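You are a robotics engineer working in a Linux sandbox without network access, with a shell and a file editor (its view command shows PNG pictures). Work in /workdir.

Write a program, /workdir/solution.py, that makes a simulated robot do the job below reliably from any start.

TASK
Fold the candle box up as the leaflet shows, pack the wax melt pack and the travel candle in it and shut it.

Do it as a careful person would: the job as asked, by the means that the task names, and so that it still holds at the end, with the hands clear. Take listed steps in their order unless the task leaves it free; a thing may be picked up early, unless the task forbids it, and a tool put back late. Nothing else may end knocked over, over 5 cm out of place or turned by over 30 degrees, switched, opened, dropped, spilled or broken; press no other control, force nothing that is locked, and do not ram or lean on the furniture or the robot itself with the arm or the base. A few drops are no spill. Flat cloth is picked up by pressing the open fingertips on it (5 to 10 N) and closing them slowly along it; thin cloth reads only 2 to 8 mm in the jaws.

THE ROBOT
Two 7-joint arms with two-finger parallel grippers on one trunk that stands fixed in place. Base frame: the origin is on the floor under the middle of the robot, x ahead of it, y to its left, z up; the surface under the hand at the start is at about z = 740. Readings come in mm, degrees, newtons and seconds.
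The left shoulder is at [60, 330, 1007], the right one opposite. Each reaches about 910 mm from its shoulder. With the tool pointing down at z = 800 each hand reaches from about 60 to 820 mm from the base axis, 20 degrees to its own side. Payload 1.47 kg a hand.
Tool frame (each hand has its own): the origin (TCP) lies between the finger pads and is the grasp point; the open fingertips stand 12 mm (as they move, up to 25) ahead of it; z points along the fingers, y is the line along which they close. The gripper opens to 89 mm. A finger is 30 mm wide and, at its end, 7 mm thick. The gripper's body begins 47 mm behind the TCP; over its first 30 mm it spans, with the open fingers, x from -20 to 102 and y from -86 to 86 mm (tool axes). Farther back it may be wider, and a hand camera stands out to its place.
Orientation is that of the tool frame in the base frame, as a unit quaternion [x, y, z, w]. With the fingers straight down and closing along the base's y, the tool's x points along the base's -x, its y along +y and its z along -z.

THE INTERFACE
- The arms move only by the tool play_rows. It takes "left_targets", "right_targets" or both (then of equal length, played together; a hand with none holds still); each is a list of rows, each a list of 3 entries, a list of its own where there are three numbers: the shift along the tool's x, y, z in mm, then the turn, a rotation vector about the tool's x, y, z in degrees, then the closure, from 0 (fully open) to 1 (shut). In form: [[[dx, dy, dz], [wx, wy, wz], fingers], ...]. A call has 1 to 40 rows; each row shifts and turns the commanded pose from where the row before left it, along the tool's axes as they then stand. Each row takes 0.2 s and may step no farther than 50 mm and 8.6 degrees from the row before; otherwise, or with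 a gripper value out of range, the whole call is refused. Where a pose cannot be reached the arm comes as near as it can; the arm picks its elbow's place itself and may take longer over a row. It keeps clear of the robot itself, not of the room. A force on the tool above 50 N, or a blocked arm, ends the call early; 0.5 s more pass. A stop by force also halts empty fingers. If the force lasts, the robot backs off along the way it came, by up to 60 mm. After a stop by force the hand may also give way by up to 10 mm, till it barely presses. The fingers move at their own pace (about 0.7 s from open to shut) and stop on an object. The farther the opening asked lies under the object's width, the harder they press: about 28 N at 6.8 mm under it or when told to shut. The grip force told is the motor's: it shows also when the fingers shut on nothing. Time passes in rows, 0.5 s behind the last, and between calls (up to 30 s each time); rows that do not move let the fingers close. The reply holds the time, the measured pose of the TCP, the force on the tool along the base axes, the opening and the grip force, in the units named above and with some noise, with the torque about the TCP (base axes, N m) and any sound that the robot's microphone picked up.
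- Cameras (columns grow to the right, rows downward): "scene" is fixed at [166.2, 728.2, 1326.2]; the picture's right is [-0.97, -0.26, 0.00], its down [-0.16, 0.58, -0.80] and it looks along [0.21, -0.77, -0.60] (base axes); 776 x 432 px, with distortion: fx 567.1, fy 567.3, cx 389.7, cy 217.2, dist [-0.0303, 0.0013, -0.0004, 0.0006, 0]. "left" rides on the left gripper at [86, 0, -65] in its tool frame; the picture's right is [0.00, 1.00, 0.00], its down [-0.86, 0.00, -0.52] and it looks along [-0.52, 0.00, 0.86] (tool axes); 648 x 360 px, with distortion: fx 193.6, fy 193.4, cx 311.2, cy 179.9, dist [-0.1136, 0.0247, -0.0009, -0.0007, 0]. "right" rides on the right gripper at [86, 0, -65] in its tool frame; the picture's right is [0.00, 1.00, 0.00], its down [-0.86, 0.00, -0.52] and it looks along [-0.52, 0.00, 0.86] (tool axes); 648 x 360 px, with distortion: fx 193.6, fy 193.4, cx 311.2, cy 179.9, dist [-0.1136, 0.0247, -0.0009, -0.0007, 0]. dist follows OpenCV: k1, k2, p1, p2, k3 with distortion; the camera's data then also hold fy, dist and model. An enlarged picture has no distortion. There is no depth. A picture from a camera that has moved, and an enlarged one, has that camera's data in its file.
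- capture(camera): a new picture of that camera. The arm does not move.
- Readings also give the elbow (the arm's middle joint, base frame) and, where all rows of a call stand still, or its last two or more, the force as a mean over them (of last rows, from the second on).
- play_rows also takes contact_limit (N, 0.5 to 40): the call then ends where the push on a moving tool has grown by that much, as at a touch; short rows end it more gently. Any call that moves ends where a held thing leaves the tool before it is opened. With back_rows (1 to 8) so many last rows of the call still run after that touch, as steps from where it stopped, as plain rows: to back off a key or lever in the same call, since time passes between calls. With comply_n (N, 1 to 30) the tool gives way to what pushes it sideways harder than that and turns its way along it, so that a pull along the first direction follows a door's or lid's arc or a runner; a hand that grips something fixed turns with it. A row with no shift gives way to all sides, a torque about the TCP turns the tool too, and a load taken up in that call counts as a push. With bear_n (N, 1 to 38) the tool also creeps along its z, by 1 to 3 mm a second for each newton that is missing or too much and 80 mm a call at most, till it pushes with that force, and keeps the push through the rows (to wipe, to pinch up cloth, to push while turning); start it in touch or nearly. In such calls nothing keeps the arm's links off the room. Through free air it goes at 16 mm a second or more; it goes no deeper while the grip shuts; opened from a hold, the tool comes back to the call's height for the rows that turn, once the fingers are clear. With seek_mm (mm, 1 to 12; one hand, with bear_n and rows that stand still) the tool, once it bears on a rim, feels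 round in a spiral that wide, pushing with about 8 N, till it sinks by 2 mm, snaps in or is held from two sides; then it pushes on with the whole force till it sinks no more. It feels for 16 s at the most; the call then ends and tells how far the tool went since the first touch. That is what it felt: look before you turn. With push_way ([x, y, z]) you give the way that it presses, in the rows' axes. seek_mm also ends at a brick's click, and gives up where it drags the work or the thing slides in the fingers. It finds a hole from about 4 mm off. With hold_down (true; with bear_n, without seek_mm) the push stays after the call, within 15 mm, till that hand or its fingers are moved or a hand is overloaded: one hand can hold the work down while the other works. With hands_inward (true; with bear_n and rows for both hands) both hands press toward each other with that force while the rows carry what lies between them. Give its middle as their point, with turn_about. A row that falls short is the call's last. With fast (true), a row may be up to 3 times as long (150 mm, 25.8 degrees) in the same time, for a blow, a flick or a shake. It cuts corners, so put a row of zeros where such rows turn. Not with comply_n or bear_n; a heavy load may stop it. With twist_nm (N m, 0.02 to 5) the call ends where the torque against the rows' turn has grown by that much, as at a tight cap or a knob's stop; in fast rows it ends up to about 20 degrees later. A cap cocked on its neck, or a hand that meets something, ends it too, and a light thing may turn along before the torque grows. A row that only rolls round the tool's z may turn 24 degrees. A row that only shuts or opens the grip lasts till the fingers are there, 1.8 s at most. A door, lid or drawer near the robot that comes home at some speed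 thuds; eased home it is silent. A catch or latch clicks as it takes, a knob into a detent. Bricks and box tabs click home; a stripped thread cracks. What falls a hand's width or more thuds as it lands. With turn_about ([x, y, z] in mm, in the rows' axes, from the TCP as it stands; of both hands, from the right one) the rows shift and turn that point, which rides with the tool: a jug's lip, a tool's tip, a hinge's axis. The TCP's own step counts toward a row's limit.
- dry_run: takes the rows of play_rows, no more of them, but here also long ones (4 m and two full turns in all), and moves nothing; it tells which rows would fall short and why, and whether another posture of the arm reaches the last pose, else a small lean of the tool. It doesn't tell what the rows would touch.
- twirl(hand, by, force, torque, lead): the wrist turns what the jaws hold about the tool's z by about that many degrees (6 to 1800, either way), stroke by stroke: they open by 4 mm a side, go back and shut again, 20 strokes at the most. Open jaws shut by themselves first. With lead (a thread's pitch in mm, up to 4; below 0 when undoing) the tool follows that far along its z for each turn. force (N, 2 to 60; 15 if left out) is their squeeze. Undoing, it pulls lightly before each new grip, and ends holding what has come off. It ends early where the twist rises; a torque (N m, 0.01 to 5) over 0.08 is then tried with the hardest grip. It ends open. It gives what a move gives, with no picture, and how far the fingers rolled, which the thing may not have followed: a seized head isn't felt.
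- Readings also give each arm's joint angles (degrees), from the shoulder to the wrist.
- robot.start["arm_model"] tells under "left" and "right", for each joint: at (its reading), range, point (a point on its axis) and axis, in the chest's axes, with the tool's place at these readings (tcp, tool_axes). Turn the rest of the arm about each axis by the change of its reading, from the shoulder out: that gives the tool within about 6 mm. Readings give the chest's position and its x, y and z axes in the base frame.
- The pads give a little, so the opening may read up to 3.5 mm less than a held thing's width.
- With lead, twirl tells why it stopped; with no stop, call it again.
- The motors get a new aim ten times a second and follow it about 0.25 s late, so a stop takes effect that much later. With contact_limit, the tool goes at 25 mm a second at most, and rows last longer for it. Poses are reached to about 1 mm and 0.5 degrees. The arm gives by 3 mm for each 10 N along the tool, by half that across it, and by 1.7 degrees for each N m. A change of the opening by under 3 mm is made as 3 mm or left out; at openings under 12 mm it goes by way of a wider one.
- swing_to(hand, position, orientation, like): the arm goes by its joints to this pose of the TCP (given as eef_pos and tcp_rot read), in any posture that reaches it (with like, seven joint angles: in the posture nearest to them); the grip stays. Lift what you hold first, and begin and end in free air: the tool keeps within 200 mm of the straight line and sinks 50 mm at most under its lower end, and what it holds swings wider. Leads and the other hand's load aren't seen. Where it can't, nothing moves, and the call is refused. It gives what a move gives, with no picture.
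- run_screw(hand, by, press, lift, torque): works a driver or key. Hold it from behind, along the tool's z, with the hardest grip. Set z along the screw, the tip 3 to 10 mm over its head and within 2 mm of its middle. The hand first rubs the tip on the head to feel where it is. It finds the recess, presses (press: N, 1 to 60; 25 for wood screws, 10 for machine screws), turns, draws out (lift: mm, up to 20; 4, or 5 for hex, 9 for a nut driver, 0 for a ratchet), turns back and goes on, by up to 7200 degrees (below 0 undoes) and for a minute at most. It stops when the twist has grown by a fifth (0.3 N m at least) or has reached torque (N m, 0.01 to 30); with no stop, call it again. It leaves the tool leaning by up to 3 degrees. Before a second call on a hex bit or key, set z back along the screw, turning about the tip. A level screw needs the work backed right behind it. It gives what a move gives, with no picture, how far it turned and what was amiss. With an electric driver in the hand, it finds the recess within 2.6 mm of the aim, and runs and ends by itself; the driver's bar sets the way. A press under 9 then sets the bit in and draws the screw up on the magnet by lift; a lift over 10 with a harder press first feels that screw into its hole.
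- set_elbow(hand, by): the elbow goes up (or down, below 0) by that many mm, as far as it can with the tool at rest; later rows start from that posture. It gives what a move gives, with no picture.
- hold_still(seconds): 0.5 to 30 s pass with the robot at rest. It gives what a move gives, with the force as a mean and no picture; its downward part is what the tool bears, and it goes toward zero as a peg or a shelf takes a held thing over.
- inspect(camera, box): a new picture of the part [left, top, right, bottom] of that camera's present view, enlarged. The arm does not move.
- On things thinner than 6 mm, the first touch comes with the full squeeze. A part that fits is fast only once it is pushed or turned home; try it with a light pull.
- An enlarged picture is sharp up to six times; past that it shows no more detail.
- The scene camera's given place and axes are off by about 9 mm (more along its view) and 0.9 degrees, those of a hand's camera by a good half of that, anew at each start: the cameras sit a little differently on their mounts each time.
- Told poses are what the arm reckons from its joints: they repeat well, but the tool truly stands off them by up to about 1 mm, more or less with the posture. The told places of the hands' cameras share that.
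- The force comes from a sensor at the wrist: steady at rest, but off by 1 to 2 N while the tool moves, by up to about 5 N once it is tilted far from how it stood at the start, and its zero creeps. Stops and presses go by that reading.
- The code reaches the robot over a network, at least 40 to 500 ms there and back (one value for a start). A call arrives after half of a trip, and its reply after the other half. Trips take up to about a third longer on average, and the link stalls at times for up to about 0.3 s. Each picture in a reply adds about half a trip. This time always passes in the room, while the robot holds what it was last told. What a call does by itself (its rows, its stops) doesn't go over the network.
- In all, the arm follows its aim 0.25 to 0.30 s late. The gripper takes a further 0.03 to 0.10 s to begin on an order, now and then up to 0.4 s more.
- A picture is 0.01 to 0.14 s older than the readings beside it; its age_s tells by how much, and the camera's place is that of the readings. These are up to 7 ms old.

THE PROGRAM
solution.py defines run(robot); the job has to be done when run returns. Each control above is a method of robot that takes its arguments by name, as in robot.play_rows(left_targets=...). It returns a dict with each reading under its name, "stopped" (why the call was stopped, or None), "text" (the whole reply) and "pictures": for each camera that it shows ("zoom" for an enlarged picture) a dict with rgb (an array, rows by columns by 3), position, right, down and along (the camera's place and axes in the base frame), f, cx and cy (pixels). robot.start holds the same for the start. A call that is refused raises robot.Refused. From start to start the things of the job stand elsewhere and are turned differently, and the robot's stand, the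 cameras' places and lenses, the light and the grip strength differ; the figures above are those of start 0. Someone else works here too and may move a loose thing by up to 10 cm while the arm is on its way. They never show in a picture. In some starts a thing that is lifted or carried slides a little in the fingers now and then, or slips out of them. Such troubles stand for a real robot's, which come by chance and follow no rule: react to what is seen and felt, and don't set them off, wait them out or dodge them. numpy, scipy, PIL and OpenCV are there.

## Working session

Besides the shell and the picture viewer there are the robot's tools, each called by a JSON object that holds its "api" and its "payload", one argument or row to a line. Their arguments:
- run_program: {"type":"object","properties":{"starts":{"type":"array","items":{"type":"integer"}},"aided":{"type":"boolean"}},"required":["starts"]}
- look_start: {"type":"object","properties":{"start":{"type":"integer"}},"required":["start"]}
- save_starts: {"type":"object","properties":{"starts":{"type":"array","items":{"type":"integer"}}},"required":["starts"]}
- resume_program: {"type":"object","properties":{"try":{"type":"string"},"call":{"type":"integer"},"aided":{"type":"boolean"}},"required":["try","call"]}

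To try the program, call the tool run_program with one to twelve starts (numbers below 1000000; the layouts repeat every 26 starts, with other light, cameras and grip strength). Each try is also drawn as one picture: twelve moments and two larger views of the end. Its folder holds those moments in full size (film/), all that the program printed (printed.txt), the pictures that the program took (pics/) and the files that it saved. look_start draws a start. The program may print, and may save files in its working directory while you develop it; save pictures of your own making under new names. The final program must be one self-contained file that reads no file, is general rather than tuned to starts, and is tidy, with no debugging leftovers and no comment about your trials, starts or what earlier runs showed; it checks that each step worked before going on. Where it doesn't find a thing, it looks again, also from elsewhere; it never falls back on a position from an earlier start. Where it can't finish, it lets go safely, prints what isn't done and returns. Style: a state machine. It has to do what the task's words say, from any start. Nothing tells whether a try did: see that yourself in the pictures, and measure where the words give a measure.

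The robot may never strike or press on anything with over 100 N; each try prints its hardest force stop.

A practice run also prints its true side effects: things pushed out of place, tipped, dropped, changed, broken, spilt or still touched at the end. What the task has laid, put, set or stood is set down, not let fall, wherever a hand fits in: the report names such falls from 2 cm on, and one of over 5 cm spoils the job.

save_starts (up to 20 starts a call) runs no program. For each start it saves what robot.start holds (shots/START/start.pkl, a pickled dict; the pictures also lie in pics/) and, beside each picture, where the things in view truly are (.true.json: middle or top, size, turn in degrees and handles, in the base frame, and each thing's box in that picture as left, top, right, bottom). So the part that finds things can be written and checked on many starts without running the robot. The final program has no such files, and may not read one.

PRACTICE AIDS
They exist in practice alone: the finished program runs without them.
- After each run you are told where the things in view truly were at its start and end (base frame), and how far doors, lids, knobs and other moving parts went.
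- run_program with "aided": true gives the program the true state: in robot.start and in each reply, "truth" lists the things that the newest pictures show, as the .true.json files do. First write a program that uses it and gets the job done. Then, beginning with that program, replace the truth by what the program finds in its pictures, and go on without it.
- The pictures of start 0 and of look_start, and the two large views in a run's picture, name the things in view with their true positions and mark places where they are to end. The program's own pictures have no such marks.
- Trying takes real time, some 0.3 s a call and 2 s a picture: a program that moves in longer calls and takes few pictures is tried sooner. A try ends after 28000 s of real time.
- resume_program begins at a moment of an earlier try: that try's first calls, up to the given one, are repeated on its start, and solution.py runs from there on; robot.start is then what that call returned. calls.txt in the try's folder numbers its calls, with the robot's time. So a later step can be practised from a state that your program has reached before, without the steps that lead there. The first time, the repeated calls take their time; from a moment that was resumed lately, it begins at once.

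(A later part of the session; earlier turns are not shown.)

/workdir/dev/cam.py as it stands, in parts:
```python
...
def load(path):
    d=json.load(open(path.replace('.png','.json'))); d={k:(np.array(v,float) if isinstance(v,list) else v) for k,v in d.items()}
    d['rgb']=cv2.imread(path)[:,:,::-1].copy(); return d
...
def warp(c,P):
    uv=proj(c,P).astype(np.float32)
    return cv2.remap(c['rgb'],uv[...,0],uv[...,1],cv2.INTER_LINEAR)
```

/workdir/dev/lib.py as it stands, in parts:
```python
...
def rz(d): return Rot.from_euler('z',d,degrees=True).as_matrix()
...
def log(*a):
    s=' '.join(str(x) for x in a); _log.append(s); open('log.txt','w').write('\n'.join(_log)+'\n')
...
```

```bash
cd /workdir; ls runs/051_start8 runs/051_start8/film runs/051_start8/pics | head -60; python - <<'E'
import pickle,cv2,numpy as np
ims=[]
for s in (1,2,8):
    d=pickle.load(open(f'shots/{s}/start.pkl','rb'))
    p=d['pictures']
    ims.append(np.hstack([p['left']['rgb'],p['right']['rgb']]))
    print(s,d['left_eef_pos'],d['right_eef_pos'])
cv2.imwrite('/tmp/a.png',np.vstack(ims)[:,:,::-1])
print([k for k in d])
E
```

```text
runs/051_start8:
calls.txt
film
film.png
log.txt
pics
printed.txt
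solution.py

runs/051_start8/film:
00_587s.png
01_587s.png
02_594s.png
03_594s.png
04_594s.png
05_616s.png
06_616s.png
07_652s.png
08_652s.png
09_652s.png
10_668s.png
11_668s.png

runs/051_start8/pics:
301_scene.json
301_scene.png
312_scene.json
312_scene.png
313_zoom.json
313_zoom.png
323_zoom.json
323_zoom.png
1 [394.2, 242.3, 1055.9] [384.0, -75.9, 1076.4]
2 [461.6, 181.9, 1054.6] [367.8, -134.9, 1081.0]
8 [425.0, 183.0, 1056.3] [421.1, -192.6, 1016.3]
['stopped', 'text', 't', 'left_eef_pos', 'left_tcp_rot', 'left_contact_force', 'left_ft_torque', 'left_grip_width', 'left_gripper_force', 'left_joint angles', 'left_elbow', 'right_eef_pos', 'right_tcp_rot', 'right_contact_force', 'right_ft_torque', 'right_grip_width', 'right_gripper_force', 'right_joint angles', 'right_elbow', 'chest position', 'chest axes', 'pictures', 'arm_model']
```

View /tmp/a.png

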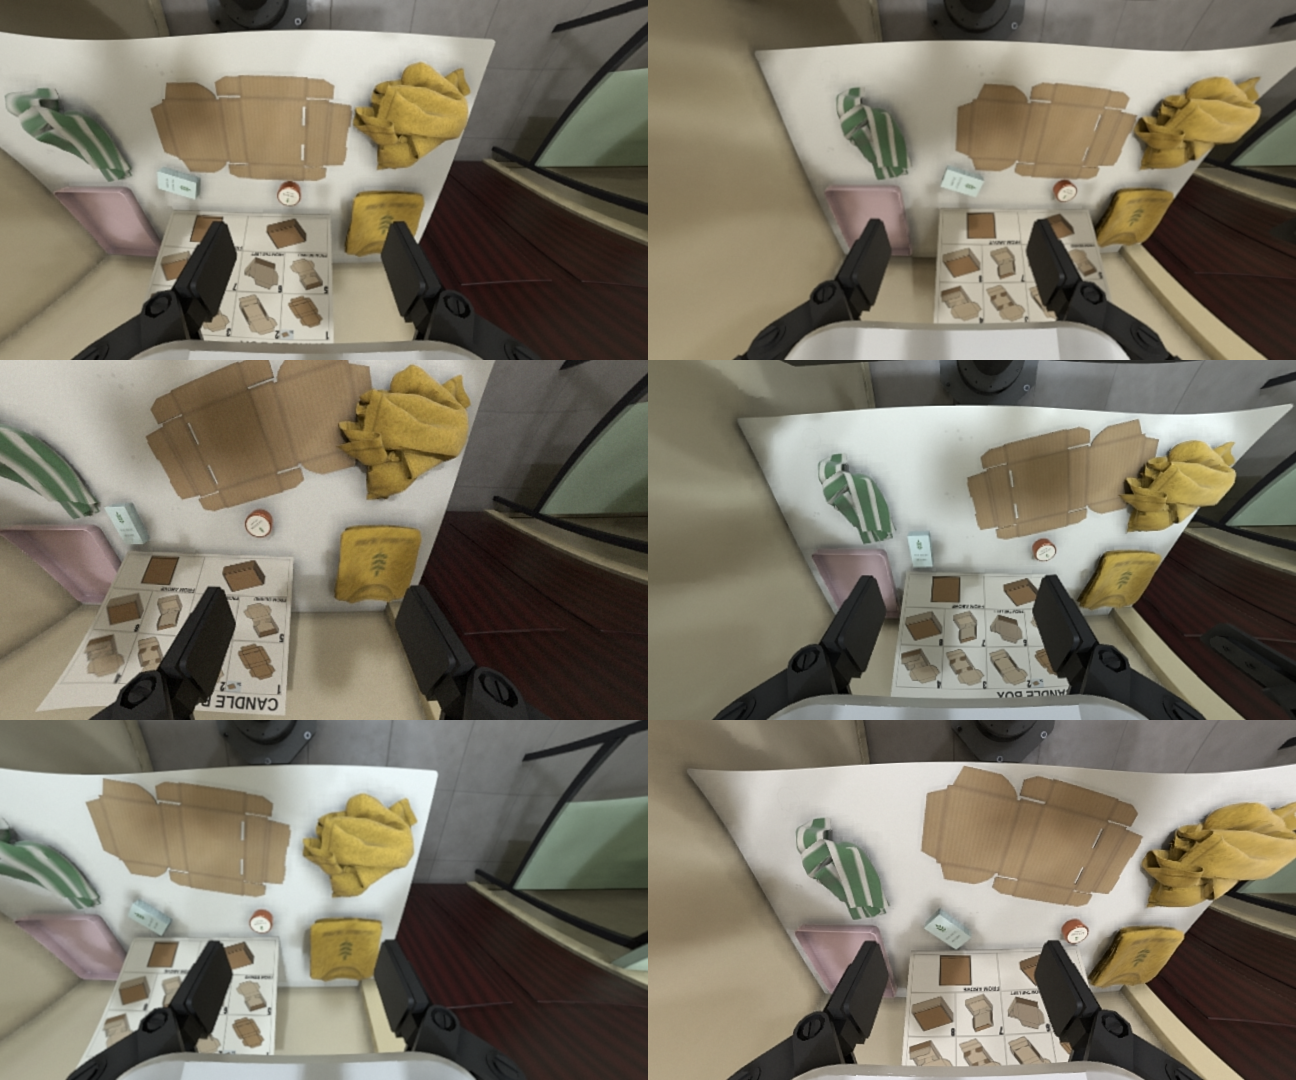

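```bash
cd /workdir; python - <<'E'
import json,glob,pickle,numpy as np
tp=pickle.load(open('dev/trueposes.pkl','rb'))
for s in range(26):
    T={}
    for f in glob.glob(f'shots/{s}/pics/*.true.json')+glob.glob(f'shots/{s}/*.true.json'):
        d=json.load(open(f))
        for t in (d if isinstance(d,list) else d.get('things',d.get('truth',[]))): T[t['name']]=t
    if s==2:
        for k,v in T.items():
            if not k.startswith('candle box '): print(k,{a:b for a,b in v.items() if a not in('name','box')})
    c,y=tp[s]; c=np.array(c[:2]); a=np.radians(y); m=1 if np.cos(a)<0 else -1
    B=np.array([[np.cos(a),-np.sin(a)],[np.sin(a),np.cos(a)]])@np.diag([m,1])
    f=lambda k:(B.T@(np.array(T[k]['centre'][:2])-c)).round().astype(int) if k in T else None
    print(s,c.round(),round(y%360),'nearx',round((c+B@[115,0])[0]),'candle',f('travel candle'),'wax',f('wax melt pack'))
E
```

```text
0 [325. 135.] 188 nearx 211 candle [-213   -7] wax [-152  233]
1 [428. 170.] 177 nearx 313 candle [-136  -30] wax [-123  233]
candle box {'centre': [404.0, 38.0, 742.0], 'size': [138.0, 128.0, 3.0], 'yaw': 15.0, 'tilt': 0, 'foot_top_z': [740.0, 743.0]}
wax melt pack {'centre': [552.0, -231.0, 752.0], 'size': [50.0, 92.0, 24.0], 'yaw': 91.0, 'tilt': 0, 'foot_top_z': [740.0, 764.0]}
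travel candle {'centre': [553.0, 74.0, 754.0], 'size': [54.0, 54.0, 28.0], 'yaw': -53.0, 'tilt': 0, 'foot_top_z': [740.0, 768.0]}
yellow t-shirt {'centre': [390.0, 336.0, 768.0], 'corners': [[299.0, 414.0, 753.0], [374.0, 226.0, 751.0], [506.0, 288.0, 747.0], [395.0, 436.0, 777.0]], 'top_z': 813.0, 'own_corners': [[327.0, 354.0, 742.0], [356.0, 267.0, 741.0], [386.0, 240.0, 741.0], [346.0, 418.0, 741.0]], 'lies_open': 0.21, 'neck': [490.0, 315.0, 742.0]}
2 [404.  38.] 15 nearx 293 candle [-153   -4] wax [ -73 -298]
3 [426.  49.] 174 nearx 312 candle [-181   -3] wax [-208  258]
4 [485. 121.] 358 nearx 370 candle [-136   59] wax [-127 -217]
5 [420. 140.] 208 nearx 319 candle [-165   55] wax [  4 371]
6 [455. -68.] 144 nearx 362 candle [ -46 -205] wax [-207    9]
7 [319. 143.] 194 nearx 208 candle [-210  -22] wax [-153  221]
8 [436.  -4.] 170 nearx 323 candle [-164 -109] wax [-209  177]
9 [362.  -7.] 165 nearx 250 candle [-181 -168] wax [-237  124]
10 [365. 159.] 211 nearx 266 candle [-207   63] wax [-34 336]
11 [427.  68.] 184 nearx 312 candle [-148  -93] wax [-140  255]
12 [351. 173.] 188 nearx 237 candle [-168   24] wax [-150  279]
13 [384.  93.] 174 nearx 270 candle [-151 -128] wax [-168  184]
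14 [449.  88.] 192 nearx 337 candle [-191  -48] wax [-130  226]
15 [452.  96.] 164 nearx 341 candle [-156  -99] wax [-208  229]
16 [500.  71.] 168 nearx 388 candle [-159 -130] wax [-226  153]
17 [496.  76.] 166 nearx 385 candle [-152 -144] wax [-213   98]
18 [400. 144.] 157 nearx 294 candle [-131 -123] wax [-208  122]
19 [326. 112.] 214 nearx 230 candle [-190   89] wax [-35 304]
20 [422.  12.] 5 nearx 307 candle [-177   99] wax [-170 -218]
21 [457.  13.] 164 nearx 347 candle [-124 -120] wax [-217  182]
22 [498.  96.] 147 nearx 402 candle [ -23 -189] wax [-188   76]
23 [359.  74.] 172 nearx 245 candle [-195  -43] wax [-233  250]
24 [554.  69.] 148 nearx 457 candle [ -28 -185] wax [-166  100]
25 [381.  40.] 19 nearx 272 candle [-209   35] wax [-104 -223]
```

```bash
cd /workdir; ls shots/2 shots/2/pics pics | head -30; python - <<'E'
import json,glob
for s in (2,8):
  T={}
  for f in glob.glob(f'/workdir/shots/{s}/**/*.true.json',recursive=True):
    d=json.load(open(f))
    for t in (d if isinstance(d,list) else d.get('things',d.get('truth',[]))): T[t['name']]=t
  print(list(T))
E
cat runs/051_start8/printed.txt | head -40; ls start0/pics
```

```text
pics:

shots/2:
pics
start.pkl

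shots/2/pics:
000_left.json
000_left.png
000_left.true.json
000_right.json
000_right.png
000_right.true.json
000_scene.json
000_scene.png
000_scene.true.json
['candle box', 'wax melt pack', 'candle box inside', 'travel candle', 'candle box right lid wing', 'candle box right back ear', 'candle box lid', 'candle box back wall', 'yellow t-shirt', 'candle box right side', 'candle box lid flap', 'candle box left front ear', 'candle box inner wall', 'candle box wall top', 'candle box front wall', 'candle box left lid wing']
['candle box', 'wax melt pack', 'candle box inside', 'travel candle', 'candle box lid', 'candle box lid flap', 'candle box left lid wing', 'candle box right lid wing', 'candle box back wall', 'candle box left back ear', 'yellow t-shirt', 'candle box right back ear', 'candle box inner wall', 'candle box wall top', 'candle box right front ear', 'candle box front wall']
000_left.json
000_left.png
000_right.json
000_right.png
000_scene.json
000_scene.png
```

View /workdir/runs/051_start8/film.png

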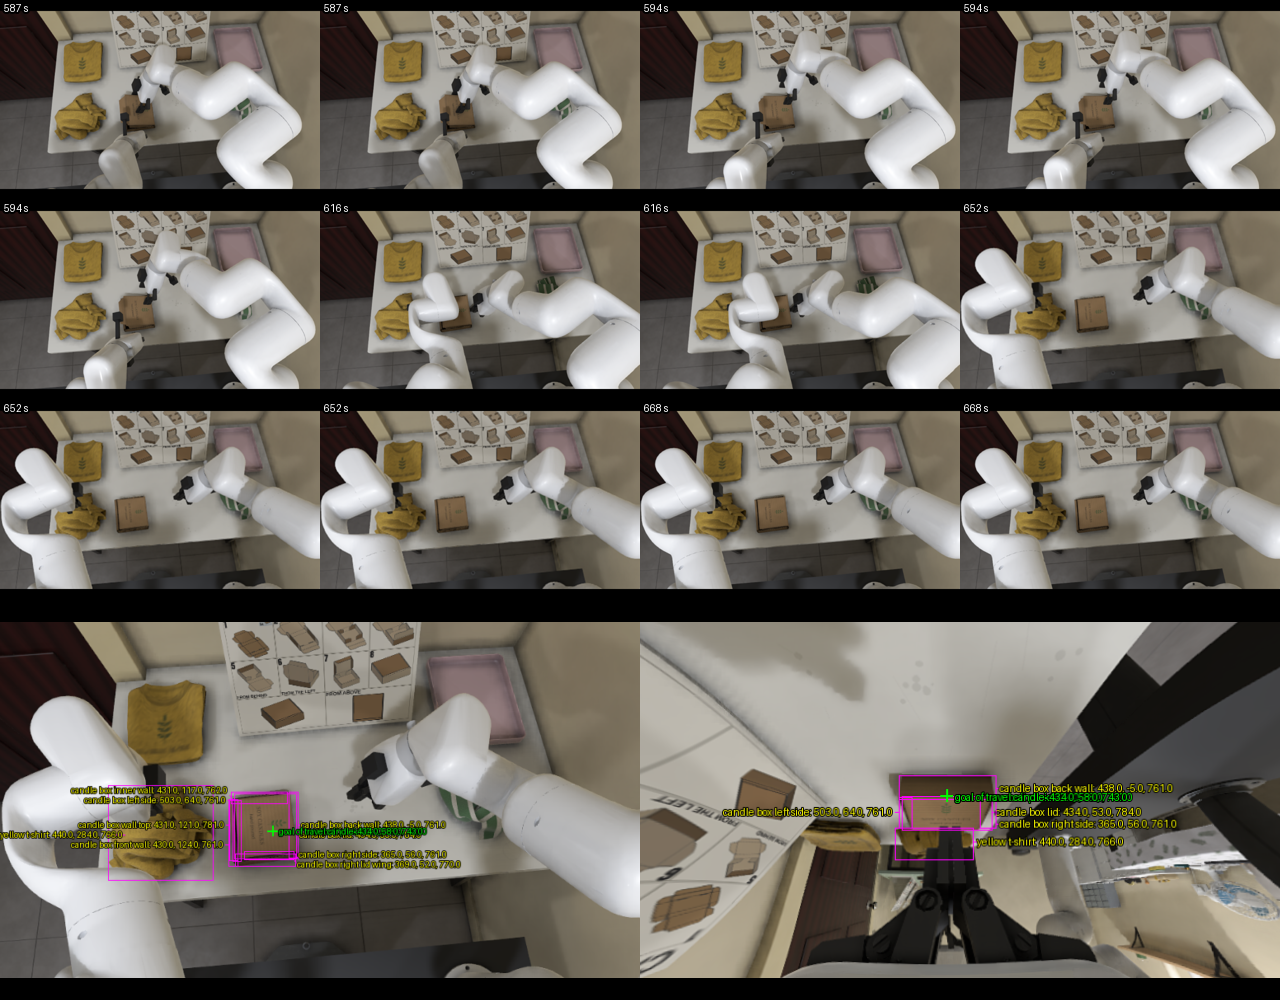

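```bash
cd /workdir; grep -h -o "stopped[^\"]\{0,230\}" runs/*/calls.txt runs/*/log.txt runs/*/printed.txt 2>/dev/null | sed -E 's/[0-9]+(\.[0-9]+)?/N/g' | sort | uniq -c | sort -rn | head -12; head -5 runs/051_start8/calls.txt | cut -c1-200; grep -h -i "reach" runs/*/log.txt runs/*/printed.txt | cut -c1-420 | head -5
cat > /tmp/col.py <<'E'
import sys; sys.path.insert(0,'/workdir/dev')
import pickle,json,glob,numpy as np,cv2,cam
from lib import rz
np.set_printoptions(precision=2,suppress=True,linewidth=200)
tp=pickle.load(open('/workdir/dev/trueposes.pkl','rb'))
out={}
for s in range(26):
    d=pickle.load(open(f'/workdir/shots/{s}/start.pkl','rb')); T={}
    for f in glob.glob(f'/workdir/shots/{s}/pics/*.true.json'):
        j=json.load(open(f))
        for t in (j if isinstance(j,list) else j.get('things',j.get('truth',[]))): T[t['name']]=t
    c,y=tp[s]; c=np.array([c[0],c[1],742.])
    for h in('left','right'):
        p=d['pictures'][h]; p={k:(np.array(v) if isinstance(v,list) else v) for k,v in p.items()}
        def col(P):
            v=cam.warp(p,P).reshape(-1,3).astype(float); return v[v.sum(1)>0]
        g=lambda a,b:np.stack(list(np.meshgrid(np.linspace(-a,a,20),np.linspace(-b,b,20)))+[np.zeros((20,20))],-1)
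        tab=col(g(170,330)+[c[0]+30,c[1]-40,740]); tab=tab[tab.min(1)>np.percentile(tab.min(1),60)]; W=np.median(tab,0)
        def f(v):
            l=np.log((v+2)/(W+2)); return np.stack([l[:,0]-l[:,1],l[:,1]-l[:,2],l[:,1]],-1)
        R={'table':f(tab),'card':f(col(g(85,60)@rz(y).T+c)),'wax':f(col(g(14,32)@rz(T['wax melt pack']['yaw']).T+np.array(T['wax melt pack']['centre'])+[0,0,12]))}
        if 'yellow t-shirt' in T: R['shirt']=f(col(g(40,40)+T['yellow t-shirt']['centre']))
        v=f(col(g(30,30)+np.array(T['travel candle']['centre'])+[0,0,10])); R['red']=v[v[:,0]>np.percentile(v[:,0],85)] if len(v) else v
        for k,v in R.items():
            if len(v): out.setdefault(k,[]).append(np.r_[np.median(v,0),v.std(0)])
        out.setdefault('W',[]).append(W)
for k,v in out.items(): v=np.array(v); print(k,'min',v.min(0),'med',np.median(v,0),'max',v.max(0))
E
python /tmp/col.py
```

```text
     15 stopped in row N (right hand): the force on the tool changed by as much as was asked; the commanded pose now lies on the row's line, as far along as the tool got
     10 stopped in row N (left hand): the force on the tool changed by as much as was asked; the commanded pose now lies on the row's line, as far along as the tool got
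      3 stopped in row N (left hand): the held thing left the tool; the commanded pose is now the measured one
      3 stopped in row N (left hand): the force on the tool changed by as much as was asked; the commanded pose now li
      2 stopped in row N (right hand): the held thing left the tool; the commanded pose is now the measured one
      2 stopped in row N (right hand): the force on the tool changed by as much as was asked; the commanded pose now l
      2 stopped in row N (right hand): the arm was blocked (forearm on something outside); the commanded pose is now the measured one
      2 stopped in row N (left hand): the held thing left the tool; the comman
      1 stopped': None, 'text': 'every row is in reach', 'every row is in reach': '', 'truth': [{'name': 'candle box', 'centre': [N, N, N], 'size': [N, N, N], 'yaw': -N, 'tilt': N, 'foot_top_z': [N, N]}, {'name':
      1 stopped in row N (right hand): the arm was blocked (forearm on something outside); the commanded pose is now the measured one [] N N
      1 stopped in row N (left hand): the force on the tool passed its limit at N N (the readings are from after the stop) (hand on the other arm); the commanded pose is now the measured one
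      1 stopped in row N (left hand): the force on the tool passed its limit at N N (the readings are from after the
1 0.2 s capture
2 7.2 s swing_to
3 9.0 s play_rows
4 15.4 s swing_to
5 16.9 s play_rows
#1 t3 up L [  -4.2 -134.5  222.2] [-0.3 -0.2 -0.2] R [ 91.9 135.9 212. ] [-0.4 -0.1  0.3]  box([ 0.1 -0.3  1. ] yaw+0 tilt0) left hand out of reach, approached as far as the arm can: row 10 (row 10: joint 2, 7 at its end (1 is at the shoulder); short by 4.0 mm and 3.0 degrees)
left hand out of reach, approached as far as the arm can: row 10 (row 10: joint 2, 7 at its end (1 is at the shoulder); short by 4.0 mm and 3.0 degrees)
#4 t8 hold L [  -1.1 -122.7  177.8] [-0.1  0.4  0.4] R [ 92.  136.1 211.9] [-0.2  0.2  0.1]  box([ 0.1 -0.3  1. ] yaw+0 tilt0) left hand out of reach, approached as far as the arm can: row 1 (row 1: joint 2, 7 at its end (1 is at the shoulder); short by 0.0 mm and 0.0 degrees)
left hand out of reach, approached as far as the arm can: row 1 (row 1: joint 2, 7 at its end (1 is at the shoulder); short by 0.0 mm and 0.0 degrees)
#19 t42 rot60 M=[-41.9 120.   70.2] L [  23.6 -202.   195.2] [-0.   0.2 -0.1] R [79.8  0.4 13.4] [ 0.  -0.7  2.8] RS=31 LS=1 box([-11.   -1.2   1. ] yaw+0 tilt0) right hand out of reach, approached as far as the arm can: row 2 (row 2: the arm would meet the robot's body; short by 3.0 mm and 5.0 degrees)
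table min [-0.01 -0.01 -0.    0.01  0.01  0.04] med [ 0.   -0.    0.    0.02  0.01  0.08] max [0.02 0.01 0.   0.03 0.02 0.13]
card min [ 0.14  0.22 -0.76  0.01  0.02  0.04] med [ 0.16  0.25 -0.43  0.02  0.03  0.1 ] max [ 0.2   0.3  -0.26  0.03  0.05  0.19]
wax min [-0.1  -0.03 -0.27  0.01  0.02  0.07] med [-0.07 -0.01  0.01  0.02  0.03  0.09] max [-0.06  0.04  0.2   0.02  0.04  0.14]
red min [ 0.23  0.15 -1.09  0.01  0.02  0.04] med [ 0.43  0.26 -0.82  0.07  0.06  0.14] max [ 0.53  0.37 -0.55  0.16  0.14  0.32]
W min [144.  153.  147.5] med [197.75 193.5  182.  ] max [238. 221. 212.]
shirt min [ 0.16  0.65 -0.83  0.01  0.04  0.09] med [ 0.17  0.69 -0.4   0.02  0.08  0.21] max [ 0.24  0.83 -0.25  0.06  0.17  0.46]
```

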